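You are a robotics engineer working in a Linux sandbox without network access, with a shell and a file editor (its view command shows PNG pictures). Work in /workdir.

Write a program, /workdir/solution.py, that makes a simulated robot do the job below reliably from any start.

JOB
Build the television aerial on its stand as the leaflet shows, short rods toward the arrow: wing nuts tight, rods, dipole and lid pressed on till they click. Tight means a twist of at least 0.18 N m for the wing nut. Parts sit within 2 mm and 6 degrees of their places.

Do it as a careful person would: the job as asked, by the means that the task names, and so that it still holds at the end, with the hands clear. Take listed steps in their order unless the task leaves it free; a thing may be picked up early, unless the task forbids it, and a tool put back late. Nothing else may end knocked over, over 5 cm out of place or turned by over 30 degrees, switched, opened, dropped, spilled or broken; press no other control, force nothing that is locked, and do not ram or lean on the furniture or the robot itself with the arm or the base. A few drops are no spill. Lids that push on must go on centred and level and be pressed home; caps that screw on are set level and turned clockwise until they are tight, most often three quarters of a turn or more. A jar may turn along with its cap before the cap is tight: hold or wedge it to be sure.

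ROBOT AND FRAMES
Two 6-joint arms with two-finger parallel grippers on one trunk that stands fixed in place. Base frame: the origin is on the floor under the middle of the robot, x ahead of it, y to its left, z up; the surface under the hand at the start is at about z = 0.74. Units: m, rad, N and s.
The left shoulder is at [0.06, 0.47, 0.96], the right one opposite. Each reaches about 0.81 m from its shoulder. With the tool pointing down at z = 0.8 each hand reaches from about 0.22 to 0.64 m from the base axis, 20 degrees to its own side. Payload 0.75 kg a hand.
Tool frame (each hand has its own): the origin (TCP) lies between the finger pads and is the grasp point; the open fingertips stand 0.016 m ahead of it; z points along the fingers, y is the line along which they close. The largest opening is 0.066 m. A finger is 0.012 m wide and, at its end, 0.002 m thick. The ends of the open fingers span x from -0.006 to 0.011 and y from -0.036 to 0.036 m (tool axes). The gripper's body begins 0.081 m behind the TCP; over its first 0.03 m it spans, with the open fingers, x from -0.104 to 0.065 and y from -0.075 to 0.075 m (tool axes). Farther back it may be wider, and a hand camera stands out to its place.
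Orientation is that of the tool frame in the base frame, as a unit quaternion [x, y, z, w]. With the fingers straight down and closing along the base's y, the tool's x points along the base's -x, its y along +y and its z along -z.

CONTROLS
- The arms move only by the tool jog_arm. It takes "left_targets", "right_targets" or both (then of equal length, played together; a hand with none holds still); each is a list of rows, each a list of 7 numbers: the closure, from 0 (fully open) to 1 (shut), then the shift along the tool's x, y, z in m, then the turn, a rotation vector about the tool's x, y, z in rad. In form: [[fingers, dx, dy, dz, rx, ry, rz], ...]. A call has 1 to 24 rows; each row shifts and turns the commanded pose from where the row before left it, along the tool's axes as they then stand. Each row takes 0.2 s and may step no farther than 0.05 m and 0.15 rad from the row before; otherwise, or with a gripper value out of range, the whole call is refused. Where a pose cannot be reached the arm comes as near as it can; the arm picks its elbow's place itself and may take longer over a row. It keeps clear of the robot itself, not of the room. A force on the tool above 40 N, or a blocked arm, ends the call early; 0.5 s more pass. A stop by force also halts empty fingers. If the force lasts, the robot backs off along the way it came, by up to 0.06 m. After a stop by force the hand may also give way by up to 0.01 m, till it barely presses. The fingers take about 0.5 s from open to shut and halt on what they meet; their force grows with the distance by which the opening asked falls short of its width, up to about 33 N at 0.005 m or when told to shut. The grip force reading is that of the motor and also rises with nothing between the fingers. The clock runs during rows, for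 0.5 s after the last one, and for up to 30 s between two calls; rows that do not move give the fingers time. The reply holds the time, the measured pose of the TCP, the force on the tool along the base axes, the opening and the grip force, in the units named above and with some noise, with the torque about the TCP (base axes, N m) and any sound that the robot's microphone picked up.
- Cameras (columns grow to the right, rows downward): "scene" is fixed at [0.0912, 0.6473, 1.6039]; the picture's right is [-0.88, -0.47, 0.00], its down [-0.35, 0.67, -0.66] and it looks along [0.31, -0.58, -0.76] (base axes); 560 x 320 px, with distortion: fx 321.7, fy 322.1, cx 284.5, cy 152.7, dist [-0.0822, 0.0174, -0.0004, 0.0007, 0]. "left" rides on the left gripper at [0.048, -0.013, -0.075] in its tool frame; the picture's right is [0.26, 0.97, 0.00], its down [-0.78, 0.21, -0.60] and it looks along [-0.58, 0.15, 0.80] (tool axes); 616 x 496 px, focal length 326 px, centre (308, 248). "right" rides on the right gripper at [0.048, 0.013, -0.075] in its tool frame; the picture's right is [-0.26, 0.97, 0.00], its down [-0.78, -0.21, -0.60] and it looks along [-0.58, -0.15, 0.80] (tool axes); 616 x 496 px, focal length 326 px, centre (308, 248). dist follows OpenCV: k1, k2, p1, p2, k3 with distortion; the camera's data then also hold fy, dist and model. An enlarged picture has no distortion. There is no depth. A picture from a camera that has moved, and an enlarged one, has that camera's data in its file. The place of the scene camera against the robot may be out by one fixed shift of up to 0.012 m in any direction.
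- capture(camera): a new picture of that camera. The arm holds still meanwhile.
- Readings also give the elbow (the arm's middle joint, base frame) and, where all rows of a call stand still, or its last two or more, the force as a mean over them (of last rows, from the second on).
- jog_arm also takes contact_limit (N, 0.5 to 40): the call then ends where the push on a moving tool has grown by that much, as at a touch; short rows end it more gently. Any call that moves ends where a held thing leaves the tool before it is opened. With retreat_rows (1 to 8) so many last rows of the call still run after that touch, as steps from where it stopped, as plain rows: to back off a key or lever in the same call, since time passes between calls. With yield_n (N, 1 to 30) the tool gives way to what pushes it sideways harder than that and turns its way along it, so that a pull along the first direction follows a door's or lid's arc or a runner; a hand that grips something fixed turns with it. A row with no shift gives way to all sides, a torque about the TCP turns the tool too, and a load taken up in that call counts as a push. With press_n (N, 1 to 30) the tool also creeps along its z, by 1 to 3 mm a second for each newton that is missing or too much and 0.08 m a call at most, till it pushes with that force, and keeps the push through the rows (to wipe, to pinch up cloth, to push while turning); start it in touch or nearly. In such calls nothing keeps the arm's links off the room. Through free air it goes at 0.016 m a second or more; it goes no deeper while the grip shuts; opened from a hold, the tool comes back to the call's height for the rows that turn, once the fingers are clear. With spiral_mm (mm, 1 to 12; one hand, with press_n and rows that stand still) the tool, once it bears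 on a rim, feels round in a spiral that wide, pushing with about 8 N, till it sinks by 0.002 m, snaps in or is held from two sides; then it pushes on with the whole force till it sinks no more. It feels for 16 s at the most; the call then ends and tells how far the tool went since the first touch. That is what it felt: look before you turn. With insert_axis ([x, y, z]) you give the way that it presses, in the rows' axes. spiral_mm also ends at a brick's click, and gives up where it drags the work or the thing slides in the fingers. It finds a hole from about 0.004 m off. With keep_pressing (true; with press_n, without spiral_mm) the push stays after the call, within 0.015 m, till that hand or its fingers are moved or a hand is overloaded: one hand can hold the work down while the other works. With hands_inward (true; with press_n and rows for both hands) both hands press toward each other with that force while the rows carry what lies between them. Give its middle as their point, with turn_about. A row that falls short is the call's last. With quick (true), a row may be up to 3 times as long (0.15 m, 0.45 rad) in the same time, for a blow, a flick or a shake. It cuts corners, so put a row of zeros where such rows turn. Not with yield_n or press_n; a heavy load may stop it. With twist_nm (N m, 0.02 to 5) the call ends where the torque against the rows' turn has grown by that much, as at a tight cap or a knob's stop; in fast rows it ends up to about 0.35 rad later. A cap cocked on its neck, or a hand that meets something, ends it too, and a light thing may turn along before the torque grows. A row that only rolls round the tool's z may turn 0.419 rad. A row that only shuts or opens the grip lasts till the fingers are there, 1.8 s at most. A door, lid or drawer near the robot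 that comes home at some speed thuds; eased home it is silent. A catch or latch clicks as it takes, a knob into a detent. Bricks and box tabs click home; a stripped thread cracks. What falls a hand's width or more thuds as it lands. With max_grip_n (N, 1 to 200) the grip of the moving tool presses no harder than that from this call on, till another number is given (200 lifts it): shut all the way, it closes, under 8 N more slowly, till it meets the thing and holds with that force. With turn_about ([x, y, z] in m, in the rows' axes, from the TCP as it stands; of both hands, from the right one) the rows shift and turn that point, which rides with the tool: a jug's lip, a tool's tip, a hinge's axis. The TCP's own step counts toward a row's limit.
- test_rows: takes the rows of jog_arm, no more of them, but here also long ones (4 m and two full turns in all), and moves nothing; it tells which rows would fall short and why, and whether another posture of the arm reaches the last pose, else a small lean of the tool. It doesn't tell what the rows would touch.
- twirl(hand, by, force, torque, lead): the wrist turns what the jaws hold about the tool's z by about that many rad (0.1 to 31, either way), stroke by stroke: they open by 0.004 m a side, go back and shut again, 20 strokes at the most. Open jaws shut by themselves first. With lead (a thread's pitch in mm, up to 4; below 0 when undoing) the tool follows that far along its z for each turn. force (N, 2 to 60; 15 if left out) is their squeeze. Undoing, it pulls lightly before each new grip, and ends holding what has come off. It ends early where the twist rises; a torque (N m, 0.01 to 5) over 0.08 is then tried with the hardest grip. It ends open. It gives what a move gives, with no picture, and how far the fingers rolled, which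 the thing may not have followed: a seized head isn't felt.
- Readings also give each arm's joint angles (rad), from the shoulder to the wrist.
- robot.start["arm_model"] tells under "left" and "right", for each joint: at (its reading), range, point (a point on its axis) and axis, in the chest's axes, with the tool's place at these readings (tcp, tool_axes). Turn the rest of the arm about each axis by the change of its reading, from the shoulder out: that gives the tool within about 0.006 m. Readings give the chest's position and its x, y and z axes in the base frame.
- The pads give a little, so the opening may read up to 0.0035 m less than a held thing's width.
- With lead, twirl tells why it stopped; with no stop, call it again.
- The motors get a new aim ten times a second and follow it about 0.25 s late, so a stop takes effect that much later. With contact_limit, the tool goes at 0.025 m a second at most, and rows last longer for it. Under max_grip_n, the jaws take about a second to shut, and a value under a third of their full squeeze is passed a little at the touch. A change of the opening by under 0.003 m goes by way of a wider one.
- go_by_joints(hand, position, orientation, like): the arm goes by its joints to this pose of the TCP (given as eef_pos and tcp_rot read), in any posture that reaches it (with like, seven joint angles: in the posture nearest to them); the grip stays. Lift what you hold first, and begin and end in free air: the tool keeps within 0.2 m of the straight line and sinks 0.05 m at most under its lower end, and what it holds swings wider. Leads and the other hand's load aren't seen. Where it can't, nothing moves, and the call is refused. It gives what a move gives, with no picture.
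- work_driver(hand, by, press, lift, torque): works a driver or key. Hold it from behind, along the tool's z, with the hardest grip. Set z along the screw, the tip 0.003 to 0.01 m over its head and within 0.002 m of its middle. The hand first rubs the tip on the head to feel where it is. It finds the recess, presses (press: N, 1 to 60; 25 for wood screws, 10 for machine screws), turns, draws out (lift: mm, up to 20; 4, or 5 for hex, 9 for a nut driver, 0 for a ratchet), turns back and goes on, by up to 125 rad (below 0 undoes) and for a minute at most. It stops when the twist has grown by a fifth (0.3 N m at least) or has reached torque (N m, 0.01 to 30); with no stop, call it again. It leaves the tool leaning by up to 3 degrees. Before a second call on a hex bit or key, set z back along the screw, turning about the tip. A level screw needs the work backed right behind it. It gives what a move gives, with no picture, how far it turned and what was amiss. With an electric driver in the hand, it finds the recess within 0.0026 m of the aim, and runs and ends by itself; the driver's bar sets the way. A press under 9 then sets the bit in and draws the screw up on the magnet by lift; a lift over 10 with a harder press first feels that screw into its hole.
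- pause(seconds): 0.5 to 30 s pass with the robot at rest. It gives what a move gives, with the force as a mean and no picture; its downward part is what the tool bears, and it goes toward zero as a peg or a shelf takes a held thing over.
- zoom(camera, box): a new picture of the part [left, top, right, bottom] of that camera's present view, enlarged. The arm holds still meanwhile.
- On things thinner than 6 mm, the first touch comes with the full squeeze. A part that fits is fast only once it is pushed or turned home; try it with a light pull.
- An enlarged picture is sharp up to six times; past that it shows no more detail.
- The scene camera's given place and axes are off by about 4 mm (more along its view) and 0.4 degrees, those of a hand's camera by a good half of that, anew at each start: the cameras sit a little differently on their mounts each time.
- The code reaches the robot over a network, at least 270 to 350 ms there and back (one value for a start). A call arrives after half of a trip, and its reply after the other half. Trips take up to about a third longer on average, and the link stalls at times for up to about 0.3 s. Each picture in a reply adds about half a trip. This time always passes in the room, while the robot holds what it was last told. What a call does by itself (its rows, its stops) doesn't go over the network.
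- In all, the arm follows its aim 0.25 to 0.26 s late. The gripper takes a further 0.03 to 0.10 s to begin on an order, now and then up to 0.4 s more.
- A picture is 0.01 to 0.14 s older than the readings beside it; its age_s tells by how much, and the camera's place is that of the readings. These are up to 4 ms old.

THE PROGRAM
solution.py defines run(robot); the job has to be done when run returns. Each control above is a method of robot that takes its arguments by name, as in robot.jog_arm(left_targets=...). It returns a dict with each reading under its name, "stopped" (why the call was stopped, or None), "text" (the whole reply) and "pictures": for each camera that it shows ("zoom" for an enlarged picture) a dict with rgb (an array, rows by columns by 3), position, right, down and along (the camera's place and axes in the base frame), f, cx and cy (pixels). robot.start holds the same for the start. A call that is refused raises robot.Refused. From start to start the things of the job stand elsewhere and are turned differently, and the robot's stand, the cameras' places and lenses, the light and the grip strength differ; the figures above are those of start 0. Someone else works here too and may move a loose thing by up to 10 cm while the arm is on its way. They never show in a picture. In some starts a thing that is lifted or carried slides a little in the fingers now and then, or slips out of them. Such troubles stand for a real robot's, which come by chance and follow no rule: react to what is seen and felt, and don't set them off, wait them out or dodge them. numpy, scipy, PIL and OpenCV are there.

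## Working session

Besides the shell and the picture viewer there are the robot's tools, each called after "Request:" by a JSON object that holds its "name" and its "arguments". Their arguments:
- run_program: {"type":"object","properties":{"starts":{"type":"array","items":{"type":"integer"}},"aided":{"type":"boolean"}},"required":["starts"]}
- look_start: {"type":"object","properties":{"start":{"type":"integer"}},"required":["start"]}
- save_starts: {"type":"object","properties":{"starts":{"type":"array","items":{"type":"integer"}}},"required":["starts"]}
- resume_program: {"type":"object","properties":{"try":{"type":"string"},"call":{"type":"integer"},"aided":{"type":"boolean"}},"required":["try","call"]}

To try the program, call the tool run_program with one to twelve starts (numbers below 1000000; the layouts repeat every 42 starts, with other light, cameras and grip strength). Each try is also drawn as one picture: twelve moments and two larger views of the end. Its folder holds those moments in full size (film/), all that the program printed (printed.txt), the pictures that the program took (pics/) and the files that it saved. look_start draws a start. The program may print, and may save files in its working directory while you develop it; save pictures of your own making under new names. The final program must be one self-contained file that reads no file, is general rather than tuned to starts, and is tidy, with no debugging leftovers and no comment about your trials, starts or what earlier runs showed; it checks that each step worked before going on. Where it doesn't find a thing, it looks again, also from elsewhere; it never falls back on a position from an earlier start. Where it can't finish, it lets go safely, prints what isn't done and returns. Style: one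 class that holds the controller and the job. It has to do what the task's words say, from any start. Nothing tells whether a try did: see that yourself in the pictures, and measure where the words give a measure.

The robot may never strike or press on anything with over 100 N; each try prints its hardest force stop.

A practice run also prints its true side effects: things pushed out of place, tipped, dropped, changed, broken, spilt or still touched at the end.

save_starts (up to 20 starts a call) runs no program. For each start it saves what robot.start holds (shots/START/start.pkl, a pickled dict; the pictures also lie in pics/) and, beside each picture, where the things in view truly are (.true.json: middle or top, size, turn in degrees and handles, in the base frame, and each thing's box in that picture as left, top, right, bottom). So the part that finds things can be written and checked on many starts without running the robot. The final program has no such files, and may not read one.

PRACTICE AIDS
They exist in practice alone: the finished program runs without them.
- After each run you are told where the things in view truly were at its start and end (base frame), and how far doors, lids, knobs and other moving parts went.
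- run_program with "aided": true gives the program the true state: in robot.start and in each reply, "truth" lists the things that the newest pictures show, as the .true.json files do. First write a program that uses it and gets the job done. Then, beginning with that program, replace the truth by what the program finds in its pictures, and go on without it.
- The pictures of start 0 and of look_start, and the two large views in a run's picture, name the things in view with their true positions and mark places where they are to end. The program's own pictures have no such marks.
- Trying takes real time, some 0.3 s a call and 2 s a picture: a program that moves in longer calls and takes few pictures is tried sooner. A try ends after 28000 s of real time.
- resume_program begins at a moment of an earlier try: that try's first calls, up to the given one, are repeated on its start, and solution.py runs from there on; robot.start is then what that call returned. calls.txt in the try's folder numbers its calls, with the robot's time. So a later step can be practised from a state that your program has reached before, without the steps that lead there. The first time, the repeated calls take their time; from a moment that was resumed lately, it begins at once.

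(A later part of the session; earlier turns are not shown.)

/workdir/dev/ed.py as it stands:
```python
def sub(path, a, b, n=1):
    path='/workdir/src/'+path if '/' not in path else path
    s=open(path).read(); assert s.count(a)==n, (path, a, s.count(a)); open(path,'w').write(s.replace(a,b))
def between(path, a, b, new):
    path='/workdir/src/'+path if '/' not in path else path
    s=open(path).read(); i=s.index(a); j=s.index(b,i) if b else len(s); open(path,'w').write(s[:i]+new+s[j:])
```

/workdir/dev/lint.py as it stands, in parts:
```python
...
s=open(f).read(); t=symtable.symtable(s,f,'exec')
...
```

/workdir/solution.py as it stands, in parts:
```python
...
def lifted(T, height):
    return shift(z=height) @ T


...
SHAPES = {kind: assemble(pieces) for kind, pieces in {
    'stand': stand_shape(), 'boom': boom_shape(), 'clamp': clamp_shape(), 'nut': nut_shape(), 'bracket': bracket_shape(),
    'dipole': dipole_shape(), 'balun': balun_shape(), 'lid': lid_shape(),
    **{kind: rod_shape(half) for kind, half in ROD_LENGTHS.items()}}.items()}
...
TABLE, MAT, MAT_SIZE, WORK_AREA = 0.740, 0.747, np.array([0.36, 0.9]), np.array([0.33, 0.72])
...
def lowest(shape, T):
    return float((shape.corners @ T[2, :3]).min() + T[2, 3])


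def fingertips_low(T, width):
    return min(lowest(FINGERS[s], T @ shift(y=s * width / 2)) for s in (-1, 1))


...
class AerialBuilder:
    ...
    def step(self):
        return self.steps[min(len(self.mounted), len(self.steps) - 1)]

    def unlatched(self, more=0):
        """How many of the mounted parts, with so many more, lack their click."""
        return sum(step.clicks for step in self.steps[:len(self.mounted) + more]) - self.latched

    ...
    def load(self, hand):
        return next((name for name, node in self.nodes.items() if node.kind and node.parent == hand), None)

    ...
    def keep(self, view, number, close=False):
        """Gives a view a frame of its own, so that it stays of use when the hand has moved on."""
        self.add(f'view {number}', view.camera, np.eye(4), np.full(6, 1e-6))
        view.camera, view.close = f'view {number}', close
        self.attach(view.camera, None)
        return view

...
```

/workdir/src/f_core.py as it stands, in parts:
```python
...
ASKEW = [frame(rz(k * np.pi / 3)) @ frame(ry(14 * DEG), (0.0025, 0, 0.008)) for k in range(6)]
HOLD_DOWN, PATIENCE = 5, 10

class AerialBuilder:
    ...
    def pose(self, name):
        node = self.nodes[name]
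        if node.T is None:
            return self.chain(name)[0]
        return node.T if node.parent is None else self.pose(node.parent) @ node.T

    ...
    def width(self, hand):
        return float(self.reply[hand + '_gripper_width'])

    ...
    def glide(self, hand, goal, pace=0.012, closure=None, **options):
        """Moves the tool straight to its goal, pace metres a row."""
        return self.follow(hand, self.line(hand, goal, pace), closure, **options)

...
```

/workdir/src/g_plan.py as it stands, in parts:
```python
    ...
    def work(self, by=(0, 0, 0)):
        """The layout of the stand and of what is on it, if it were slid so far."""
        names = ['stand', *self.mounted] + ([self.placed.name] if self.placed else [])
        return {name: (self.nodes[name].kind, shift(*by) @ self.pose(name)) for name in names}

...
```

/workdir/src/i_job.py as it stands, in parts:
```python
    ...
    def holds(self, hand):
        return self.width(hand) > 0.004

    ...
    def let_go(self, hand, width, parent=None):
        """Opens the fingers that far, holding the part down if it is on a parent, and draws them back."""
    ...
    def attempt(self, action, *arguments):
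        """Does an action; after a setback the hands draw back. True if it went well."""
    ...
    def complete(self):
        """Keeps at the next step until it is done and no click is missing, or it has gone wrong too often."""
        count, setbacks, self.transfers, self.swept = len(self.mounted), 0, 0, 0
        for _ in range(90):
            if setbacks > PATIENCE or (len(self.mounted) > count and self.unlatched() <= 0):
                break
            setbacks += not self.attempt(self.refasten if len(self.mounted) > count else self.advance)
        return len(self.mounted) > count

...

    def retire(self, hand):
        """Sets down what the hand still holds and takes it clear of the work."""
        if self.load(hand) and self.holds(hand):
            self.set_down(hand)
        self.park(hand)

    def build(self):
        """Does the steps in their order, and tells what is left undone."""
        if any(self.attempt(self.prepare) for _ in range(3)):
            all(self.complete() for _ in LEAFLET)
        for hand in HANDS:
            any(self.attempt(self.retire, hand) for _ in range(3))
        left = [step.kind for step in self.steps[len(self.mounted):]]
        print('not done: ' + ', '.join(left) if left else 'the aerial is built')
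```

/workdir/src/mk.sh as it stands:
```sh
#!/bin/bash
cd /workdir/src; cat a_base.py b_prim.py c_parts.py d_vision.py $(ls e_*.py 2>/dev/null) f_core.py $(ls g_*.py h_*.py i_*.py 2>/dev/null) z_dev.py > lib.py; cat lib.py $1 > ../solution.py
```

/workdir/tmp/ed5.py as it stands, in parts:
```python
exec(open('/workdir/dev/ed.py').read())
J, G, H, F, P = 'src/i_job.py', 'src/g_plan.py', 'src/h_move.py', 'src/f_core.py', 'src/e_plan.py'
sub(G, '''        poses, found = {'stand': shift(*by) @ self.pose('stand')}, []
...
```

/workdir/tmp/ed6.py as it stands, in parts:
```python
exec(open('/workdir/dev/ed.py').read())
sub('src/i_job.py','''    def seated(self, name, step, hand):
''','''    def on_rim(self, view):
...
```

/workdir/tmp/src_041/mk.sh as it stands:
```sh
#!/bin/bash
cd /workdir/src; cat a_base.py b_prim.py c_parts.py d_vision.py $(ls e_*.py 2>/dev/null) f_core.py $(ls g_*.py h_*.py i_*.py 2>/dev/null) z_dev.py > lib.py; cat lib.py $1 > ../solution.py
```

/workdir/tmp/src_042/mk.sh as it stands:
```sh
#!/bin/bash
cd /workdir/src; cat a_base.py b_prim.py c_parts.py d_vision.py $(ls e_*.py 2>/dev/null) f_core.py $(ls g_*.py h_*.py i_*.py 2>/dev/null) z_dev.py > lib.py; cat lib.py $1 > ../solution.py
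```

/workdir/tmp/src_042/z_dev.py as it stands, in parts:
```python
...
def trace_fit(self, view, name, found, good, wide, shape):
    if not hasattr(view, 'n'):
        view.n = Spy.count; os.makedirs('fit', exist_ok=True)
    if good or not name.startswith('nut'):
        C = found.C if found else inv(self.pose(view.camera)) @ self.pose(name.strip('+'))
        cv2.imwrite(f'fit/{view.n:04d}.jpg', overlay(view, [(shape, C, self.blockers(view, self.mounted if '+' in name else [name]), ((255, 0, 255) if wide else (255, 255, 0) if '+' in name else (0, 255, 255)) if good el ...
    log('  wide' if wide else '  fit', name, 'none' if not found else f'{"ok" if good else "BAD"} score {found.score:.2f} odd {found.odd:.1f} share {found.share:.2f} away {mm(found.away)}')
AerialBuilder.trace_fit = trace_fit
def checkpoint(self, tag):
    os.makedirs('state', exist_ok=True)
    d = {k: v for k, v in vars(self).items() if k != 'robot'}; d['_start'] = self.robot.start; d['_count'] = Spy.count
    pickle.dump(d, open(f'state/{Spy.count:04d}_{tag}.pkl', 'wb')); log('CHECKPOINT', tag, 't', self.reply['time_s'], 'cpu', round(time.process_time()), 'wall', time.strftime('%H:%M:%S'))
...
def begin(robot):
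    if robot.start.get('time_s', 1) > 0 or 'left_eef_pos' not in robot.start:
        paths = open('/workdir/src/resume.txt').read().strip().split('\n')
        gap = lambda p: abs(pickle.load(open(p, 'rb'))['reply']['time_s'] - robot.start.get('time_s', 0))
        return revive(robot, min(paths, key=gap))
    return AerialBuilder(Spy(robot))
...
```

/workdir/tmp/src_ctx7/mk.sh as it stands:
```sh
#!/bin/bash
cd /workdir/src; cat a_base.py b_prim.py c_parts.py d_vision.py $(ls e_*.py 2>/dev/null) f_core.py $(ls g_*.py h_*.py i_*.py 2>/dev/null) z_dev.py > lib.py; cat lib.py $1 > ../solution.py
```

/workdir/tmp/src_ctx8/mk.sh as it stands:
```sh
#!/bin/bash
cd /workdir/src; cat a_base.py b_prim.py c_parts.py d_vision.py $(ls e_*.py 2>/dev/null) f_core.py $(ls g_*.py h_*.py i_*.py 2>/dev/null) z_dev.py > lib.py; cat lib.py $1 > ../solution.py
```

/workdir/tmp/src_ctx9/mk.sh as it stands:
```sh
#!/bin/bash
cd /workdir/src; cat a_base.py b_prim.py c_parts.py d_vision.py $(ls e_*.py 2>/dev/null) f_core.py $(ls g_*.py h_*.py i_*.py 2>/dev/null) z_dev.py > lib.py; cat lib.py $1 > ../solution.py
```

```bash
cd /workdir; cat src/g_plan.py src/h_move.py
```

```text
    # ---- planning
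    def layout(self):
        """Each part's kind and pose."""
        return {name: (node.kind, self.pose(name)) for name, node in self.nodes.items() if node.kind}

    def loose(self, kind):
        """The parts of a kind whose place is known and that are yet to be mounted."""
        return [name for name, node in self.nodes.items() if node.kind == kind and name not in self.mounted]

    def obstacles(self, layout, without=None):
        """Points on the robot, the wall and the parts of a layout, without one of them and what is mounted on that."""
        wall = move(self.pose('mat'), WALL) + [0, 1.5 * self.doubt('mat')[1], 0]
        gone = [name for name, node in self.nodes.items() if without and without in (name, node.parent)]
        return np.vstack([ROBOT, wall] + [move(T, CLOUDS[kind]) for name, (kind, T) in layout.items() if name not in gone])

    def foresee(self, index, name):
        """The obstacles as they will be when a step's turn has come for a part, and the pose of what it goes on."""
        layout, used = self.layout(), {name, *self.mounted}
        del layout[name]
        for k in range(len(self.mounted), index):
            step = self.steps[k]
            other = step.kind if step.kind in SINGLE else k
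            if other != name:
                layout[other] = (step.kind, layout[step.on][1] @ step.seats[0])
        return self.obstacles(layout), layout[self.steps[index].on][1]

    def seatings(self, step, fixture, points):
        """The hands and grips with which a step can be done, the best first."""
        options = [Rec(hand=hand, grip=grip, cost=1.5 * seat_option(hand, grip.G, grip.width, step, fixture, points)[0])
                   for hand in HANDS for grip in GRIPS[step.kind] if grip.fits]
        return sorted([o for o in options if o.cost < np.inf], key=lambda o: o.cost + o.grip.cost)

    def free_spots(self, points, depth):
        """Places on the mat within depth of its middle line, each with its distance to the nearest thing that stands or hangs there."""
        spots = move(self.pose('mat'), np.array([(x, y, 0) for x in np.arange(-depth, depth + 0.01, 0.025) for y in np.arange(-0.4, 0.41, 0.025)]))
        spots = spots[[all(norm(spot[:2] - place[:2]) > 0.06 for place in self.shunned[-4:]) for spot in spots]]
        clear = cKDTree(points[:, :2]).query(spots[:, :2])[0]
        return spots[clear > 0.022], clear[clear > 0.022]

    def on_mat(self, kind, T):
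        """Whether a part at T has its foot on the mat and keeps off the leaflet behind it."""
        corners = move(inv(self.pose('mat')) @ T, SHAPES[kind].corners)
        foot = corners[corners[:, 2] < corners[:, 2].min() + 0.002]
        return (np.abs(foot[:, :2]) < MAT_SIZE / 2 - 0.015).all() and np.abs(corners[:, 0]).max() < MAT_SIZE[0] / 2 + 0.01

    def staging(self, kind, hand, G, width, now, then, seatings):
        """Where and how to set a held part down, the more upright the better."""
        stages = (self.stage_for(kind, hand, G, width, way, now, then, seatings) for way in righting(kind, G, width)[:3])
        return next(filter(None, stages), None)

    def stage_for(self, kind, hand, G, width, setting, now, then, seatings):
        """Where to set a held part down so that it is easy to take up again, if possible straight for its step.

        now and then are the obstacles at the two times."""
        held, lands = setting.held, setting.lands
        spots, clear = self.free_spots(np.vstack([now, then]), 0.1 if tilt(inv(held) @ lands) > 0.05 else 0.15)
        stretch = {h: (np.maximum(np.linalg.norm(spots[:, :2] - SHOULDER[h][:2], axis=1) - 0.5, 0) / 0.06) ** 2 for h in HANDS}
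        handy = [grip for grip in sorted(GRIPS[kind], key=lambda grip: lean(lands @ grip.G)) if lean(lands @ grip.G) < 53 * DEG]
        righters = [Rec(hand=h, grip=grip, cost=2.0) for grip in handy if lean(grip.G) < 48.5 * DEG for h in HANDS]
        anyhow = [Rec(hand=hand, grip=grip, cost=5.0 if tilt(lands) < 0.1 else 15.0) for grip in handy[:16]]
        for takers in filter(None, ((seatings if tilt(lands) < 0.1 else righters)[:12], anyhow)):
            rank = stretch[hand] + np.min([stretch[s.hand] for s in takers[:6]], 0) + np.maximum(0.06 - clear, 0) / 0.02
            found = []
            for k in np.argsort(rank)[:70]:
                near = [around(p, spots[k], 0.32) for p in (now, then)]
                stages = [frame(rz(a), spots[k]) for a in heading(self.pose('mat')) + np.arange(12) * 30 * DEG]
                stages = [S for S in stages if self.on_mat(kind, S @ lands)]
                rough = [effort(hand, S @ held @ G) + min(s.cost + effort(s.hand, S @ lands @ s.grip.G) for s in takers) for S in stages]
                for cost, S in sorted(zip(rough, stages), key=lambda item: item[0])[:5]:
                    room = min(distance(SHAPES[kind], move(inv(S @ lands), p)) for p in near) if cost < np.inf else 0
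                    cost = posture_cost(hand, S @ held @ G, width + 0.008, near[0]) if room > 0.012 else np.inf
                    way = direct_way(kind, S @ lands, near[1], takers) if cost < np.inf else None
                    if way:
                        found.append(Rec(cost=setting.cost + cost + way.cost + (0.03 - room) / 0.01 + 0.3 * rank[k], T=S @ held, lands=S @ lands))
                        break
                if len(found) == 4:
                    break
            if found:
                return min(found, key=lambda o: o.cost)
        return None

    def staged_way(self, kind, T, now, then, seatings):
        """The best pick of a part at T for setting it down at a better place."""
        picks, found = list(transfer_picks(kind, T, now)), []
        picks = picks or list(transfer_picks(kind, T, now, bold=True))
        righted = lambda option: min((way.cost for way in righting(kind, option.G, option.grip.width)), default=np.inf)
        for option in sorted(sorted(picks, key=lambda o: o.cost)[:40], key=lambda o: o.cost + righted(o))[:6]:
            stage = self.staging(kind, option.hand, option.G, option.grip.width, now, then, seatings)
            if stage:
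                found.append(Rec(**{**vars(option), 'cost': option.cost + stage.cost + 3, 'stage': stage}))
            if len(found) == 2:
                break
        return min(found, key=lambda o: o.cost, default=None)

    def best_way(self, step):
        """The part to take next for a step, and how: straight to its seat, or to a better place first."""
        layout, names = self.layout(), self.loose(step.kind)
        seat = (layout[step.on][1] @ step.seats[0])[:3, 3]
        names = [name for name in names if norm(layout[name][1][:3, 3] - seat) < 0.02] or names
        points = {name: self.obstacles(layout, name) for name in names}
        seatings = self.seatings(step, layout[step.on][1], points[names[0]] if len(names) == 1 else self.obstacles(layout))
        if not seatings:
            raise RuntimeError(f'the place for the {step.kind} is out of reach')
        ways = {name: direct_way(step.kind, layout[name][1], points[name], seatings) for name in names}
        for name in sorted(names, key=lambda n: tilt(layout[n][1])):
            if min(way.cost if way else np.inf for way in ways.values()) > seatings[0].cost + 7 + 3 * self.transfers:
                staged = self.staged_way(step.kind, layout[name][1], points[name], points[name], seatings)
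                ways[name] = min(filter(None, (ways[name], staged)), key=lambda way: way.cost, default=None)
        return min(((name, way) for name, way in ways.items() if way), key=lambda item: item[1].cost, default=(names[0], None))

    def clearing(self, name, taken):
        """How to move a part aside now, if it is hard to reach once the part that is to be taken has been mounted,
        and will be harder than now by then or by its own turn."""
        step, layout = self.step(), self.layout()
        kind, T = layout[name]
        after = {**layout, taken: (step.kind, layout[step.on][1] @ step.seats[0])}
        if all(s.kind != kind for s in self.steps[len(self.mounted):]):  # dev
            return None  # dev
        if distance(SHAPES[step.kind], move(inv(after[taken][1]) @ T, CLOUDS[kind]), 0.2) >= 0.2:
            return None
        later = easiest_pick(kind, T, self.obstacles(after, name))
        if later < 3:
            return None
        index = max(k for k, s in enumerate(self.steps) if s.kind == kind)
        now, (then, fixture) = self.obstacles(layout, name), self.foresee(index, name)
        if easiest_pick(kind, T, now) > min(max(later, easiest_pick(kind, T, then)) - 1, 20):
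            return None
        return self.staged_way(kind, T, now, then, self.seatings(self.steps[index], fixture, then))

    def work(self, by=(0, 0, 0)):
        """The layout of the stand and of what is on it, if it were slid so far."""
        names = ['stand', *self.mounted] + ([self.placed.name] if self.placed else [])
        return {name: (self.nodes[name].kind, shift(*by) @ self.pose(name)) for name in names}

    def reaches(self, by=(0, 0, 0)):
        """How far the place of each step would then be from the nearer shoulder."""
        poses = {'stand': shift(*by) @ self.pose('stand')}
        for step in LEAFLET:
            poses[step.kind] = poses[step.on] @ step.seats[0]
        return [min(norm((poses[step.on] @ step.seats[0])[:2, 3] - SHOULDER[hand][:2]) for hand in HANDS) for step in self.steps]

    def overreach(self, by):
        """How hard the steps that are left would be for their distance, the next one above all. The stand should end about where it stood."""
        now, *later = [max(far - 0.598, 0) / 0.002 if step.thread else max(far - 0.652, 0) / 0.003
                       for step, far in list(zip(self.steps, self.reaches(by)))[len(self.mounted):]]
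        return now + sum(min(cost, 6) + 0.15 * cost for cost in later) + np.interp(norm(sum(self.slides, by)), (0.044, 0.049), (0, 7))

    def barred(self, name, by):
        """How much harder it would be to take a part for the stand and what is on it."""
        kind, T = self.layout()[name]
        cost = min(easiest_pick(kind, T, self.obstacles(self.work(by))), 32)
        return max(cost - max(easiest_pick(kind, T, self.obstacles({})), 8), 0) if cost > 8 else 0

    def slides_freely(self, by):
        """Whether the stand stays on the mat and meets nothing on its way."""
        work = self.work()
        points = self.obstacles({name: entry for name, entry in self.layout().items() if name not in work})
        rooms = np.array([[distance(SHAPES[kind], move(inv(T), points)) for kind, T in self.work(share * by).values()]
                          for share in np.linspace(0, 1.1, int(norm(by) / 0.008) + 2)])
        extents = [np.abs(move(inv(self.pose('mat')) @ self.work(b)['stand'][1], SHAPES['stand'].corners)[:, :2]).max(0) for b in (0 * by, by)]
        return (rooms >= np.minimum(rooms[0] - 0.0005, 0.003)).all() and (extents[1] <= np.maximum(extents[0], MAT_SIZE / 2)).all()

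    def room_to_make(self):
        """How far to slide the stand: not at all, unless it bars the way to a part or a place on it is far from both arms."""
        stay, work, T = np.zeros(3), self.work(), self.pose('stand')
        near = {name: self.barred(name, stay) for name in self.neighbours(T[:3, 3], 0.15, work)}
        best, least = None, self.overreach(stay) + sum(near.values())
        options = [(4.5 + norm(by) / 0.04 + min(pull_cost(hand, T[:3, 3], by) for hand in HANDS) + self.overreach(by), by)
                   for by in SLIDES @ rz(heading(T)).T]
        for cost, by in sorted(options, key=lambda option: option[0]):
            if cost < least and self.slides_freely(by):
                for name in sorted(near, key=near.get)[::-1] + self.neighbours(T[:3, 3] + by, 0.15, [*work, *near]):
                    if cost < least:
                        cost += max(self.barred(name, by) - (0 if name in near else self.barred(name, stay)), 0)
                if cost < least:
                    best, least = by, cost
        return best

    # ---- travelling
    def tool_at(self, hand, q):
        """Where the tool truly is when the joints read q."""
        arm = shift(*-SHOULDER[hand]) @ forward(hand, q + self.joint_errors(hand, q)[0])
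        return self.nodes[hand + ' base'].T @ arm @ self.nodes[hand + ' wrist'].T @ self.nodes[hand].T

    def load(self, hand):
        return next((name for name, node in self.nodes.items() if node.kind and node.parent == hand), None)

    def surroundings(self, hand):
        """Points on all that a travelling hand has to keep clear of."""
        other = links(OTHER[hand], self.q[OTHER[hand]])[0][[2, 4, 5], :3, 3]
        arm = (np.linspace(other[:-1], other[1:], 12).reshape(-1, 1, 3) + 0.07 * np.vstack([np.eye(3), -np.eye(3)])).reshape(-1, 3)
        return np.vstack([self.obstacles(self.layout(), self.load(hand)), move(self.pose('mat'), EASEL), arm])

    def clearance(self, hand, q, points):
        """The room around the hand, the forearm and the load, which needs more the longer it is, at the joint readings q; 0.03 at the most."""
        T, load, width = self.tool_at(hand, q), self.load(hand), max(self.width(hand), OPENING * (1 - self.closure[hand]))
        bodies = [(BODY, T, 1)] + [(FINGERS[s], T @ shift(y=s * width / 2), 1) for s in (-1, 1)]
        if load:
            bodies.append((SHAPES[self.nodes[load].kind], T @ self.nodes[load].T, 0.9 + self.span(hand) / 0.25))
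        rooms = [arm_room(hand, q, points), 0.03]
        for shape, U, need in bodies:
            corners, far = move(U, shape.corners), 0.03 * need
            near = boxed(points, corners.min(0) - far, corners.max(0) + far)
            rooms += [distance(shape, move(inv(U), near), far) / need, (corners[:, 2].min() - TABLE) / need]
        return min(rooms)

    def span(self, hand):
        """How far the load stands out."""
        return np.abs(SHAPES[self.nodes[self.load(hand)].kind].corners).max() if self.load(hand) else 0

    def above(self, hand, T, height):
        """Joint readings for the pose T raised to a height, and drawn in toward the shoulder as far as need be."""
        inward = unit(np.append(SHOULDER[hand][:2] - T[:2, 3], 0))
        for k in range(9):
            q = self.joints_for(hand, shift(*(0.02 * k * inward + max(height - T[2, 3], 0) * UP)) @ T, 0.02)
            if q is not None and q[2] > 0.6:
                return q
        return None

    def lay_path(self, hand, stops, points, least):
        """The path through some joint readings and the room that it has to spare; None if that is no more than least."""
        path, gone, last, spare = [], [0.0], stops[0], 0.0
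        for stop in stops[1:]:
            turns = np.abs(stop - last)
            sweep = turns @ [0.5, 0.55, 0.4, 0.1, 0.2, 0.03] + self.span(hand) * (turns[0] + turns[3:].sum())
            count = int(np.ceil(max(sweep / 0.045, turns[3:].sum() / 0.22 + turns[:3].sum() / 0.15) - 0.05))
            shares = np.linspace(0, 1, count + 1)[0 if path and count else 1:]
            path += [last + (stop - last) * share for share in shares]
            gone += [gone[-1] + sweep * share for share in shares]
            last = stop if count else last
        ends = [self.clearance(hand, q, points) - 0.002 for q in (stops[0], stops[-1])]
        for q, s in zip(path, gone[1:]):
            need = min(0.025, ends[0] + 0.12 * s, ends[1] + 0.12 * (gone[-1] - s))
            spare = min(spare, (self.clearance(hand, q, points) - need) / (0.6 * abs(need) + 0.003))
            if spare <= least:
                return None
        return Rec(spare=spare, path=path or stops[-1:], stops=stops)

    def best_route(self, hand, routes, points):
        """The first of some routes that has room to spare, or else the best."""
        best = Rec(spare=-np.inf, stops=[])
        for tried, stops in enumerate(routes):
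            best = self.lay_path(hand, [q for q in stops if q is not None], points, best.spare) or best
            best.tried = tried  # dev
            if best.spare >= (0 if tried < 25 else -0.5):
                break
        return best

    def way_up(self, hand, q, height, points):
        """The two stops by which the hand best gets from the readings q up to a height, if it has to go sideways first."""
        asides = [shift(*aside) @ self.tool_at(hand, q) for aside in SIDESTEPS]
        routes = ([q, self.joints_for(hand, T), self.above(hand, T, height)] for T in asides)
        return self.best_route(hand, (stops for stops in routes if all(stop is not None for stop in stops)), points).stops[1:]

    def routes(self, hand, end, points):
        """Ways through the joints' space from the present readings to end, the shortest first."""
        start, S, E = self.q[hand], self.pose(hand), self.tool_at(hand, end)
        yield [start, end]
        for height in (0.85, 0.9, 0.95, 1.0, 1.06):
            for out, back in ((0, 0), (0.05, 0), (0, 0.05), (0.05, 0.05)):
                first, last = backed(S, out), backed(E, back)
                yield [start, self.joints_for(hand, first), self.above(hand, first, height),
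                       self.above(hand, last, height), self.joints_for(hand, last), end]
            near = [self.above(hand, frame(T[:3, :3], SHOULDER[hand] + (T[:3, 3] - SHOULDER[hand]) * [0.8, 0.8, 1]), height) for T in (S, E)]
            yield [start, self.above(hand, S, height), *near, self.above(hand, E, height), end]
        for height in (0.92, 0.98, 1.04):
            up, down = ([q, *self.way_up(hand, q, height, points)] for q in (start, end))
            yield up + down[::-1]
        for bearing in (PARKED[0], start[0], end[0]):
            yield up + [np.concatenate([[bearing], PARKED[1:3], q[3:]]) for q in (up[-1], down[-1])] + down[::-1]
            yield up + [np.append(bearing, PARKED[1:])] + down[::-1]

    def travel(self, hand, end, width=None):
        """Takes the hand through free air to the joint readings end, by a route with room to spare.

        The fingers narrow to a width as it sets out, or widen to it when it is there."""
        if end is None:
            raise RuntimeError('the place is out of reach')
        closure = self.closure[hand] if width is None else 1 - width / OPENING
        self.closure[hand] = max(closure, self.closure[hand])
        points = self.surroundings(hand)
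        best = self.best_route(hand, self.routes(hand, end, points), points)
        log('travel', hand, len(best.path), 'spare', round(best.spare, 1), best.tried)  # dev
        self.balks = self.balks + 1 if best.spare < -1 - 0.07 * min(self.balks, 4) else 0
        if self.balks:
            self.end = hand, end; self.checkpoint('stuck')  # dev
            raise RuntimeError('no free way for the hand')
        if not self.follow(hand, best.path, quick=True):
            raise RuntimeError('the hand was stopped on its way')
        if closure < self.closure[hand]:
            self.set_fingers(hand, width)
        self.note_lead(hand)

    def park(self, hand):
        q = PARKED
        if norm(self.q[hand] - q) > 0.2:
            self.travel(hand, q)

    def lookout(self, hand, point, reach, avoid=()):
        """Joint readings and their cost for a view of a point from about that far above, unlike the views to avoid."""
        options, points = [], self.surroundings(hand)
        for slant, bearing, spin in itertools.product((0, 0.25, 0.5, 0.75), np.arange(8) * np.pi / 4, np.arange(12) * np.pi / 6):
            R = rz(bearing) @ ry(slant) @ rz(spin) @ DOWN
            if slant or not bearing:
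                q = inverse(hand, frame(R @ rx(-0.2), point - reach * R[:, 2]) @ inv(self.lens[hand]), 0.1)
                if q is not None and q[2] > 0.7:
                    alike = sum(max(0, 1 - norm(R[:, 2] - d) / 0.5) for d in avoid)
                    options.append((4 * slant ** 2 + 0.15 * norm(q - self.q[hand]) + 0.15 * abs(q[3]) + 3 * alike, q, R[:, 2]))
        for cost, q, direction in sorted(options, key=lambda o: o[0])[:30]:
            if self.clearance(hand, q, points) > 0.025:
                return Rec(cost=cost, hand=hand, q=q, direction=direction)
        return None
```

```bash
cd /workdir; cat src/h_seek.py; head -30 src/a_base.py; grep -n "share\|# dev" src/[a-e]_*.py | cut -c1-200
```

```text
    # ---- finding the parts
    def keep(self, view, number, close=False):
        """Gives a view a frame of its own, so that it stays of use when the hand has moved on."""
        self.add(f'view {number}', view.camera, np.eye(4), np.full(6, 1e-6))
        view.camera, view.close = f'view {number}', close
        self.attach(view.camera, None)
        return view

    def enter(self, name, kind, T):
        """Enters a part that lies about at T."""
        self.add(name, None, T, np.ones(6), kind=kind)
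        self.P[self.nodes[name].at, self.nodes[name].at] = lying_doubt(kind, T, 30)

    def forget(self, name):
        self.lost_at = self.pose(name)[:3, 3]
        self.attach(name, None)
        self.nodes[name].kind = None

    def ground(self, name):
        """Takes in that a part lies flat, if its foot is clearly on the mat or clearly beside it, or if it seems to be sunk."""
        kind, T = self.nodes[name].kind, self.pose(name)
        up = max((U[2, :3] * [s, s, 1] for U in RESTS[kind] for s in ((1,) if kind == 'bracket' else (1, -1))), key=T[2, :3].dot)
        flat = frame(turn(np.cross(T[:3, :3] @ up, UP)) @ T[:3, :3], T[:3, 3])
        corners = move(inv(self.pose('mat')) @ flat, SHAPES[kind].corners)
        beyond = (np.abs(corners[corners[:, 2] < corners[:, 2].min() + 0.003, :2]) - MAT_SIZE / 2).max(1)
        height = (MAT if beyond.mean() < 0 else TABLE) - lowest(SHAPES[kind], flat)
        if lowest(SHAPES[kind], T) < TABLE - 0.007:
            self.enter(name, kind, lifted(flat, height))
        elif up @ T[2, :3] > 0.95 and abs(height) < 0.005 and (beyond.max() < -0.006 or beyond.min() > 0.006):
            D, J = self.relative(name, None)
            A = adjoint(inv(frame(D[:3, :3])))
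            H = A.T @ np.diag(1 / spread(1e3, 1e3, 0.6, 0.4, 0.4, 1e3) ** 2) @ A
            self.update(J, H, H @ offset(D, lifted(flat, height)))

    def check_roll(self, view, name):
        """Looks from close by whether a rod stands on its legs, as was thought, or lies otherwise."""
        kind, T = self.nodes[name].kind, self.pose(name)
        options = rod_rolls(view, self.pose(view.camera), kind, T, self.blockers(view, [name]))
        for option in options:
            beyond = (np.abs(move(inv(self.pose('mat')), option.T[:3, 3])[:2]) - MAT_SIZE / 2).max()
            grounds = [MAT] * bool(beyond < 0.02) + [TABLE] * bool(beyond > -0.02)
            gap = min(abs(lowest(SHAPES[kind], option.T) - height) for height in grounds)
            option.value += 8 * (option.T[2, :3] @ T[2, :3] > 0.7) - 3 * min(gap / 0.002, 4) ** 2
        best = max(options, key=lambda option: option.value, default=None)
        log('   rolls', [(round(tilt(o.T) / DEG), round(o.value)) for o in options])  # dev
        if best and best.T[2, :3] @ T[2, :3] < 0.7:
            self.wavered += 1
            self.enter(name, kind, best.T)
            self.locate(view, name, tries=0)

    def shown(self, view, points):
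        """The share of some points (base frame) that lie in the free area of a view."""
        uv = np.rint(project(view, move(inv(self.pose(view.camera)), points))).astype(int)
        uv = uv[((uv >= 0) & (uv < view.size)).all(1)]
        return view.free[uv[:, 1], uv[:, 0]].sum() / len(points)

    def distrust(self, kind, place):
        """How much more it takes to believe in a part at a place: where one was not borne out before, or where print looks like a nut."""
        printed = kind == 'nut' and (np.abs(move(inv(self.pose('mat')), place)[:2] - LABEL) < LABEL_SIZE / 2).all()
        return 0.3 * printed + 0.08 * sum(other == kind and norm((place - there)[:2]) < 0.025 for other, there in self.refuted)

    def weigh(self, views, kind, T, seen_in):
        """How far all the views bear out that a part lies at T, as it was seen in one of them."""
        (first, K), option = self.chain(seen_in.camera), Rec(kind=kind, T=T, seen_in=seen_in, views=[], close=False)
        option.evidence = -self.distrust(kind, T[:3, 3])
        for view in views:
            shown = self.shown(view, move(T, CLOUDS[kind]))
            if shown > 0.3:
                camera, J = self.chain(view.camera)
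                C = inv(camera) @ T
                J = adjoint(inv(first) @ T) @ K - adjoint(C) @ J
                found = search(view, TELLING[kind], C, J @ self.P @ J.T + np.diag(spread(2, 2, 3, 3, 3, 2) ** 2), view.blockers, 2)
                value = found.score * likeness(view, kind, found.C) - 0.004 * found.odd if found else 0
                value *= 1 if tilt(T) < 0.5 else 0.9 if tilt(T) < 2 else 0.8
                option.evidence += shown * (value - 0.22) * (2 if view.close else 1)
                option.close |= view.close
                option.views += [view] * (value > 0.25 and view is not seen_in)
        return option

    def spots(self, views, kinds, only=None):
        """Where the views show something like the mark of a missing part of those kinds, first where they agree best."""
        kind = next(filter(self.missing, kinds), None)
        if kind is None:
            return []
        for view in views:
            view.blockers = self.blockers(view)
            view.free = ~silhouette(view, view.blockers, 4)
        found = [patches(view, self.pose(view.camera), kind, view.free) for view in views]
        for spot in itertools.chain(*found):
            values = [max((other.value for other in others if norm(other.place - spot.place) < 0.02), default=0)
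                      for view, others in zip(views, found) if self.shown(view, spot.place[None])]
            spot.kinds, spot.rank = kinds, spot.value + (kind != 'boom') * 3 * sum(values) / (len(values) + 1) - 3 * self.distrust(kind, spot.place)
        wanted = [spot for spot in itertools.chain(*found) if (only is None or any(spot.view is view for view in only))
                  and (np.abs(move(inv(self.pose('mat')), spot.place)[:2]) < WORK_AREA).all()]
        return sorted(wanted, key=lambda spot: -spot.rank)

    def missing(self, kind):
        names = [kind] if MARKS[kind].count == 1 else [f'{kind} {k + 1}' for k in range(MARKS[kind].count)]
        return [name for name in names if name not in self.nodes or not self.nodes[name].kind]

    def accept(self, option):
        """Enters a part that was found, unless another thing is in its place or it turns out to float or to be sunk."""
        kind, name = option.kind, self.missing(option.kind)[0]
        if distance(SHAPES[kind], move(inv(option.T), self.obstacles(self.layout()))) < -0.002:
            return False
        self.enter(name, kind, option.T)
        for view in [option.seen_in] + option.views:
            self.locate(view, name, tries=0 if view is option.seen_in else 3)
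        log('accepted', name, round(option.evidence, 2), brief(self.pose(name)), len(option.views), 'low', round(lowest(SHAPES[kind], self.pose(name)) * 1e3))  # dev
        if not option.close and not TABLE - 0.007 < lowest(SHAPES[kind], self.pose(name)) < MAT + 0.007:
            self.nodes[name].kind = None
            return False
        self.ground(name)
        return True

    def explain(self, views, spot, kinds):
        """The part of those kinds, and its pose, that accounts best for a spot, and whether that is beyond doubt; or None.

        The boom's row of holes looks alike in several poses, so those next to the best are weighed too."""
        view, camera, options = spot.view, self.pose(spot.view.camera), []
        for kind in filter(self.missing, kinds):
            poses = matches(view, camera, kind, guesses(spot, camera, kind, view.free), view.blockers)
            options += [self.weigh(views, kind, T, view) for T in poses]
        for _ in range(4 if options and 'boom' in kinds else 0):
            twins = [max(options, key=lambda option: option.evidence).T @ twin for twin in BOOM_TWINS]
            options += [self.weigh(views, 'boom', T, view) for T in twins if all(norm((T - o.T) @ [0.1, 0, 0, 1]) > 0.012 for o in options)]
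        log('  spot', (spot.place[:2] * 1e3).round(), view.camera, round(spot.rank, 2), [f'{o.kind} {o.evidence:.2f} t{tilt(o.T) / DEG:.0f}' for o in options])  # dev
        if not options:
            return None
        best, *rivals = sorted(options, key=lambda option: -option.evidence)
        plain = tilt(best.T) < 0.5 and all(rival.evidence < (0.65 if best.kind == 'boom' else 0.8) * best.evidence for rival in rivals)
        best.sure = best.evidence > (0.55 if best.kind == 'boom' else 0.3) and (plain or best.close)
        return best

    def recognise(self, views, patience, only=None):
        """Enters those of the missing parts that the views show clearly, or only those that catch the eye in some of them.

        Returns the spots that are left to explain, the most promising first."""
        left = []
        for kinds in FAMILIES:
            tried, failures, spots = [], 0, self.spots(views, kinds, only)
            while spots and failures < patience:
                spot = spots.pop(0)
                if sum(norm(other.place - spot.place) < 0.02 for other in tried) < 2:
                    best = self.explain(views, spot, kinds)
                    tried.append(spot)
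                    if best and best.sure and self.accept(best):
                        spots = self.spots(views, kinds, only)
                    else:
                        failures += 1
                        spot.rank += 4 * max(best.evidence, 0) if best else 0
                        left.append(spot)
            left += spots
        return sorted(left, key=lambda spot: -spot.rank)

    def lacking(self):
        return [name for kind in MARKS for name in self.missing(kind)]

    def look_down(self, views, point, reach, hands=None):
        """Adds to the views one of a point from about that far, from a side that it has not been seen from."""
        cameras = [self.pose(view.camera) for view in views]
        avoid = [T[:3, 2] for T in cameras if norm(T[:3, 3] + reach * T[:3, 2] - point) < 0.09]
        for hand in hands or HANDS[::1 if point[1] > 0 else -1]:
            if not self.load(hand):
                self.park(OTHER[hand])
                lookout = self.lookout(hand, point, reach, avoid)
                if lookout:
                    self.travel(hand, lookout.q, OPENING)
                    views.append(self.keep(self.picture(hand), len(views), reach < 0.26))
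                    return

    def survey(self, views):
        for hand in HANDS:
            for x, y in SURVEY:
                self.look_down(views, np.array([x, y * SIDE[hand], MAT]), 0.34, [hand])

    def examine(self, views, spots, count):
        """Takes a close look at the most promising of the spots, until nothing is missing."""
        seen = []
        for spot in spots:
            if len(seen) < count and any(map(self.missing, spot.kinds)) and all(norm(spot.place - place) > 0.05 for place in seen):
                seen.append(spot.place)
                before = len(views)
                for _ in range(2):
                    self.look_down(views, spot.place, 0.2)
                self.recognise(views, 3, views[before:])

    def seek(self, kind=None):
        """Looks for the missing parts: near the place where one was lost, and if that yields none of the kind that is needed,
        all over the table and once more from other sides."""
        views, place, self.lost_at = [], self.lost_at, None
        if place is not None:
            for _ in range(2):
                self.look_down(views, np.append(place[:2], MAT), 0.3)
            self.examine(views, self.recognise(views, 6), 2)
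        for _ in range(2):
            if self.lacking() and not (kind and self.loose(kind)):
                self.survey(views)
                if not self.layout():
                    self.find_mat(views)
                self.dump_views(views)  # dev
                self.examine(views, self.recognise(views, 10), 8)
        if kind and not self.loose(kind):
            raise RuntimeError(f'no {kind} is to be found')

    def find_stand(self):
        """Looks for the stand after it has been pushed out of its place."""
        views = []
        self.loosen('stand', 8 * SLIDING)
        for _ in range(2):
            self.look_down(views, self.pose('stand')[:3, 3], 0.33)
        if not [view for view in views if self.locate_work(view, spread(25, 25, 0.1, 0.03, 0.03, 6))]:
            raise RuntimeError('the stand is not to be found')
        self.shifted = False

    def find_mat(self, views):
        """Finds the mat as the rectangle of its size that holds the most blue, and lines the views up on its outline."""
        grid = np.stack(np.meshgrid(np.arange(0, 1, 0.005), np.arange(-0.8, 0.9, 0.005), [MAT], indexing='ij'), -1)[:, :, 0]
        votes, counts = np.zeros((2, *grid.shape[:2]), np.float32)
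        for view in views:
            uv, free = project(view, move(inv(self.pose(view.camera)), grid)).astype(np.float32), ~silhouette(view, view.fingers, 4)
            votes += cv2.remap((2 * colour_map(view, 'blue') - 1) * free, uv, None, cv2.INTER_NEAREST)
            counts += cv2.remap(free.astype(np.float32), uv, None, cv2.INTER_NEAREST)
        score = cv2.blur(votes / (counts + 0.1), tuple(int(v) for v in np.rint(MAT_SIZE[::-1] / 0.005)), borderType=cv2.BORDER_CONSTANT)
        self.add('mat', None, shift(*grid[np.unravel_index(score.argmax(), score.shape)]), spread(25, 25, 0.3, 0.03, 0.03, 0.5))
        for view in views:
            C, J = self.relative('mat', view.camera)
            cover, plain = J @ self.P @ J.T + np.diag(MAT_NOISE ** 2), mat_view(view, C)
            found = plain and search(plain, MAT_SHAPE, C, cover, view.fingers)
            if found and found.score > 0.4 and found.odd < 30:
                self.absorb(J, cover, found, MAT_NOISE)
            log('mat', view.camera, found and (round(found.score, 2), round(found.odd)))  # dev
"""Builds the television aerial on its stand, in the order of the leaflet.

The parts are found in the hand cameras' pictures by fitting their edges. One Kalman filter keeps the poses of all
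parts together with the errors of both arms, so that each picture also tells where the hand truly is.
"""
import contextlib
import itertools
import math
import re
from types import SimpleNamespace as Rec

import cv2
import numpy as np
from scipy.spatial import cKDTree
from scipy.spatial.transform import Rotation

# ---------------------------------------------------------------- frames
MM, DEG = 1e-3, np.pi / 180
UP = np.array([0.0, 0.0, 1.0])
DOWN = np.diag([-1.0, 1.0, -1.0])


def rx(a):
    c, s = math.cos(a), math.sin(a)
    return np.array([[1, 0, 0], [0, c, -s], [0, s, c]])


def ry(a):
    c, s = math.cos(a), math.sin(a)
    return np.array([[c, 0, s], [0, 1, 0], [-s, 0, c]])
src/d_vision.py:87:    return Rec(p=p[keep], t=t[keep], w=weight[keep], vague=E[index[keep], 14], share=keep.sum() / max(free, 1), spacing=spacing)
src/d_vision.py:138:            share = like / (like.sum(1, keepdims=True) + 0.15) * (W / sigma ** 2)[:, None]
src/d_vision.py:139:            H = J.T @ (share.sum(1)[:, None] * J)
src/d_vision.py:140:            x = np.linalg.solve(H + info, J.T @ (share * D).sum(1) - info @ away)
src/d_vision.py:144:               length=s.spacing * s.w.sum(), share=s.share)
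```

```bash
cd /workdir; sed -n 66,88p src/d_vision.py; sed -n 141,145p src/d_vision.py; grep -n "\.share\|\.length" src/[a-iz]_*.py | cut -c1-160; cat dev/lint.py
```

```text
    a, b = move(C, E[:, :3]), move(C, E[:, 3:6])
    along = a + np.linspace(0, 1, 25)[:, None, None] * (b - a)
    uv = project(view, along)
    inside = (along[..., 2] > 0.02) & (np.abs(uv - view.size / 2) < view.size / 2 + 20).all(2)
    seen = (np.linalg.norm(np.diff(uv, axis=0), axis=2).clip(0, 200) * (inside[1:] | inside[:-1])).T
    run = np.cumsum((seen * np.maximum(E[:, 13:14], 1)).ravel())
    spacing = max(run[-1] / (2.2 * count), 1.5)
    marks = np.arange(0.5, run[-1], spacing)
    k = np.searchsorted(run, marks)
    before = np.r_[0, run][k]
    index, part = k // 24, (k % 24 + (marks - before) / (run[k] - before)) / 24
    p, t, keep, rim = edge_points(E[index], part, eye)
    q = move(C, p)
    keep &= (q[:, 2] > 0.02) & (np.abs(project(view, q) - view.size / 2) < view.size / 2 - 3).all(1)
    keep[keep] = ~hidden(eye, p[keep], shape)
    free = keep.sum()
    for other, U in blockers:
        D = inv(U) @ C
        keep[keep] = ~hidden(move(D, eye), move(D, p[keep]), other)
    sharp = rim | (E[index, 6:9] == E[index, 9:12]).all(1)
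    weight = np.minimum(E[index, 13], 1) * np.where(sharp, 1.0, np.where(E[index, 12] > 0, 0.25, 0.6))
    return Rec(p=p[keep], t=t[keep], w=weight[keep], vague=E[index[keep], 14], share=keep.sum() / max(free, 1), spacing=spacing)

        C = nudge(C, x)
    away = offset(prior, C)
    return Rec(C=C, H=H, away=away, score=float(like.max(1) @ W / W.sum()), odd=float(away @ info @ away), middle=s.p.mean(0),
               length=s.spacing * s.w.sum(), share=s.share)

src/d_vision.py:144:               length=s.spacing * s.w.sum(), share=s.share)
src/e_spot.py:157:            options.append(Rec(T=camera @ found.C, value=found.length * pixel * (found.score - 0.15) + colour))
src/z_dev.py:39:    log('  wide' if wide else '  fit', name, 'none' if not found else f'{"ok" if good else "BAD"} score {found.score:.2f} odd {found.odd:.1f} sh
import ast, sys, builtins, symtable, re
f=sys.argv[1] if len(sys.argv)>1 else '/workdir/solution.py'
s=open(f).read(); t=symtable.symtable(s,f,'exec')
top={x.get_name() for x in t.get_symbols() if x.is_assigned() or x.is_imported() or x.is_namespace()}
used=set()
def walk(tb):
    for x in tb.get_symbols():
        if x.is_global() and x.is_referenced():
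            used.add(x.get_name())
            if x.get_name() not in top and not hasattr(builtins,x.get_name()): print('undefined',x.get_name(),'in',tb.get_name())
    for c in tb.get_children(): walk(c)
walk(t)
print('unused globals',sorted(n for n in top-used if len(re.findall(r'\b'+n+r'\b',s))<2))
tree=ast.parse(s); cls=[n for n in tree.body if isinstance(n,ast.ClassDef) and n.name=='AerialBuilder'][0]
meth={n.name:n for n in cls.body if isinstance(n,ast.FunctionDef)}
names=[n.name for n in cls.body if isinstance(n,ast.FunctionDef)]; print('double',[n for n in set(names) if names.count(n)>1])
st={n.attr for n in ast.walk(cls) if isinstance(n,ast.Attribute) and isinstance(n.value,ast.Name) and n.value.id=='self' and isinstance(n.ctx,ast.Store)}
ld={n.attr for n in ast.walk(cls) if isinstance(n,ast.Attribute) and isinstance(n.value,ast.Name) and n.value.id=='self' and isinstance(n.ctx,ast.Load)}
print('unknown attrs',ld-st-set(meth),'clash',st&set(meth),'unused',(st|set(meth))-ld)
funcs={n.name:n for n in tree.body if isinstance(n,ast.FunctionDef)}
for n in ast.walk(tree):
    if isinstance(n,ast.Call) and not any(isinstance(a,ast.Starred) for a in n.args):
        d,k=(meth.get(n.func.attr),1) if isinstance(n.func,ast.Attribute) and isinstance(n.func.value,ast.Name) and n.func.value.id=='self' else (funcs.get(n.func.id),0) if isinstance(n.func,ast.Name) else (None,0)
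        if d and not d.args.vararg:
            mx=len(d.args.args)-k; mn=mx-len(d.args.defaults); given=len(n.args)+sum(kw.arg in [a.arg for a in d.args.args] for kw in n.keywords)
            if not mn<=given<=mx: print('args',d.name,n.lineno,given,mn,mx)
```

```bash
cd /workdir; cat > tmp/ed7.py <<'E'
exec(open('/workdir/dev/ed.py').read())
sub('src/d_vision.py','''    free = keep.sum()
''','')
sub('src/d_vision.py',' share=keep.sum() / max(free, 1),','')
sub('src/d_vision.py',', share=s.share)',')')
sub('src/z_dev.py',' share {found.share:.2f}','')
sub('src/f_core.py','HOLD_DOWN, PATIENCE = 5, 10','HOLD_DOWN, PATIENCE, TIME_LIMIT = 5, 10, 4000')
sub('src/i_job.py','''            if setbacks > PATIENCE or (len''','''            if setbacks > PATIENCE or self.reply['time_s'] > TIME_LIMIT or (len''')
between('src/i_job.py','    def retire(self, hand):','    def build(self):','''    def release(self, hand):
        """Lowers what the hand holds where it is, until it bears on something, and lets go of it."""
        name, T = self.load(hand), self.pose(hand)
        gap = min(lowest(SHAPES[self.nodes[name].kind], self.pose(name)), fingertips_low(T, self.width(hand))) - MAT
        self.glide(hand, lifted(T, -gap), contact_limit=10)
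        self.let_go(hand, self.width(hand) + 0.01)

    def retire(self, hand):
        """Sets down what the hand still holds and takes it clear of the work."""
        for action in [self.set_down] * 4 + [self.release]:
            if self.load(hand) and self.holds(hand):
                self.attempt(action, hand)
        any(self.attempt(self.park, hand) for _ in range(5))

''')
sub('src/i_job.py','''            any(self.attempt(self.retire, hand) for _ in range(3))
''','''            self.retire(hand)
''')
sub('src/g_plan.py','''        if all(s.kind != kind for s in self.steps[len(self.mounted):]):  # dev
            return None  # dev
''','')
E
python3 tmp/ed7.py; tail -32 src/i_job.py
cat > src/t20.py <<'E'
def run(robot):
    b = begin(robot); b.build(); print('mounted', len(b.mounted), 't', b.reply['time_s']); b.checkpoint('end')
TIME_LIMIT = 3200
E
cat > dev/final.py <<'E'
import glob
files=[f for f in sorted(glob.glob('/workdir/src/[a-i]_*.py'))]
text=''.join(open(f).read() for f in files)
text=''.join(l for l in text.splitlines(True) if not l.rstrip().endswith('# dev'))
open('/workdir/solution.py','w').write(text+'\n\ndef run(robot):\n    AerialBuilder(robot).build()\n')
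E
python3 dev/final.py; python3 dev/lint.py; wc solution.py; grep -n "log(\|state(\|checkpoint\|truth\|dev\b" solution.py | cut -c1-150; awk 'length>160' solution.py | wc -l; python3 -m pyflakes solution.py 2>&1 | head
```

```text
    def prepare(self):
        """Finds the parts and makes room. Of the two nuts on the clamp, the farther comes first, unless it is too far for now."""
        self.seek()
        if not self.loose('stand'):
            raise RuntimeError('the stand is not to be found')
        self.make_room()
        first, second = (far if far > 0.608 else -far for far in self.reaches()[2:4])
        if second < first:
            self.steps[2:4] = self.steps[3], self.steps[2]

    def release(self, hand):
        """Lowers what the hand holds where it is, until it bears on something, and lets go of it."""
        name, T = self.load(hand), self.pose(hand)
        gap = min(lowest(SHAPES[self.nodes[name].kind], self.pose(name)), fingertips_low(T, self.width(hand))) - MAT
        self.glide(hand, lifted(T, -gap), contact_limit=10)
        self.let_go(hand, self.width(hand) + 0.01)

    def retire(self, hand):
        """Sets down what the hand still holds and takes it clear of the work."""
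        for action in [self.set_down] * 4 + [self.release]:
            if self.load(hand) and self.holds(hand):
                self.attempt(action, hand)
        any(self.attempt(self.park, hand) for _ in range(5))

    def build(self):
        """Does the steps in their order, and tells what is left undone."""
        if any(self.attempt(self.prepare) for _ in range(3)):
            all(self.complete() for _ in LEAFLET)
        for hand in HANDS:
            self.retire(hand)
        left = [step.kind for step in self.steps[len(self.mounted):]]
        print('not done: ' + ', '.join(left) if left else 'the aerial is built')
unused globals []
double []
unknown attrs set() clash set() unused {'build', '__init__'}
  2717  19902 149111 solution.py
0
python3.13: No module named pyflakes
```

```bash
cd /workdir; python3 - <<'E'
exec(open('/workdir/dev/ed.py').read())
sub('src/i_job.py',"""        left = [step.kind for step in self.steps[len(self.mounted):]]
""","""        left = [step.kind for step in self.steps[len(self.mounted):]] + ['a click'] * self.unlatched()
""")
E
grep -n "view\.q\b\|view\.width\|\.tried" solution.py; for k in $(seq 0 41); do d=$(ls -d runs/0[34]*_start$k 2>/dev/null | tail -1); [ -n "$d" ] && echo -n "$k:${d:5:3}:$(grep -c 'CHECKPOINT done' $d/log.txt):$(grep -c GAVE $d/log.txt):$(grep CHECKPOINT $d/log.txt | tail -1 | grep -o ' t [0-9]*' | cut -c4-)  "; done
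```

```text
0:040:2:0:613  1:038:3:1:3785  2:038:18:0:2963  3:035:5:0:924  4:035:6:0:2122  5:037:18:0:2633  6:038:18:0:2320  7:037:18:0:2491  8:040:4:0:623  9:038:18:0:2275  10:041:18:0:2155  11:035:5:0:989  12:038:18:0:2806  13:035:14:2:1913  14:037:18:0:2773  15:038:10:1:1600  16:035:6:0:2142  17:037:20:0:2216  19:037:20:0:2500  20:038:18:0:2182  21:038:20:1:2824  22:040:2:0:533  23:041:18:0:2527  24:041:18:0:2159  25:041:18:0:1785  26:042:18:0:2149  27:041:20:2:3280  28:042:18:0:2253  29:042:18:0:2528  30:041:18:0:2283  31:041:18:0:2167  32:041:18:0:2045  33:042:9:10:1761  34:042:11:7:1738  35:042:18:0:1797  36:042:18:0:2165  37:042:18:0:2839  38:042:18:0:2020  39:042:18:0:2159  40:042:17:1:3049  41:042:9:10:1218  
```

```bash
cd /workdir; ./src/mk.sh t20.py; python3 dev/lint.py; rm -rf tmp/src_043; cp -r src tmp/src_043; df -h /workdir | tail -1
```

```text
unused globals ['from_truth', 'json', 'sys']
double []
unknown attrs {'checkpoint', 'dump_views', 'trace_fit'} clash set() unused {'__init__', 'build', 'end'}
/dev/vda        252G   16G   66G  20% /
```

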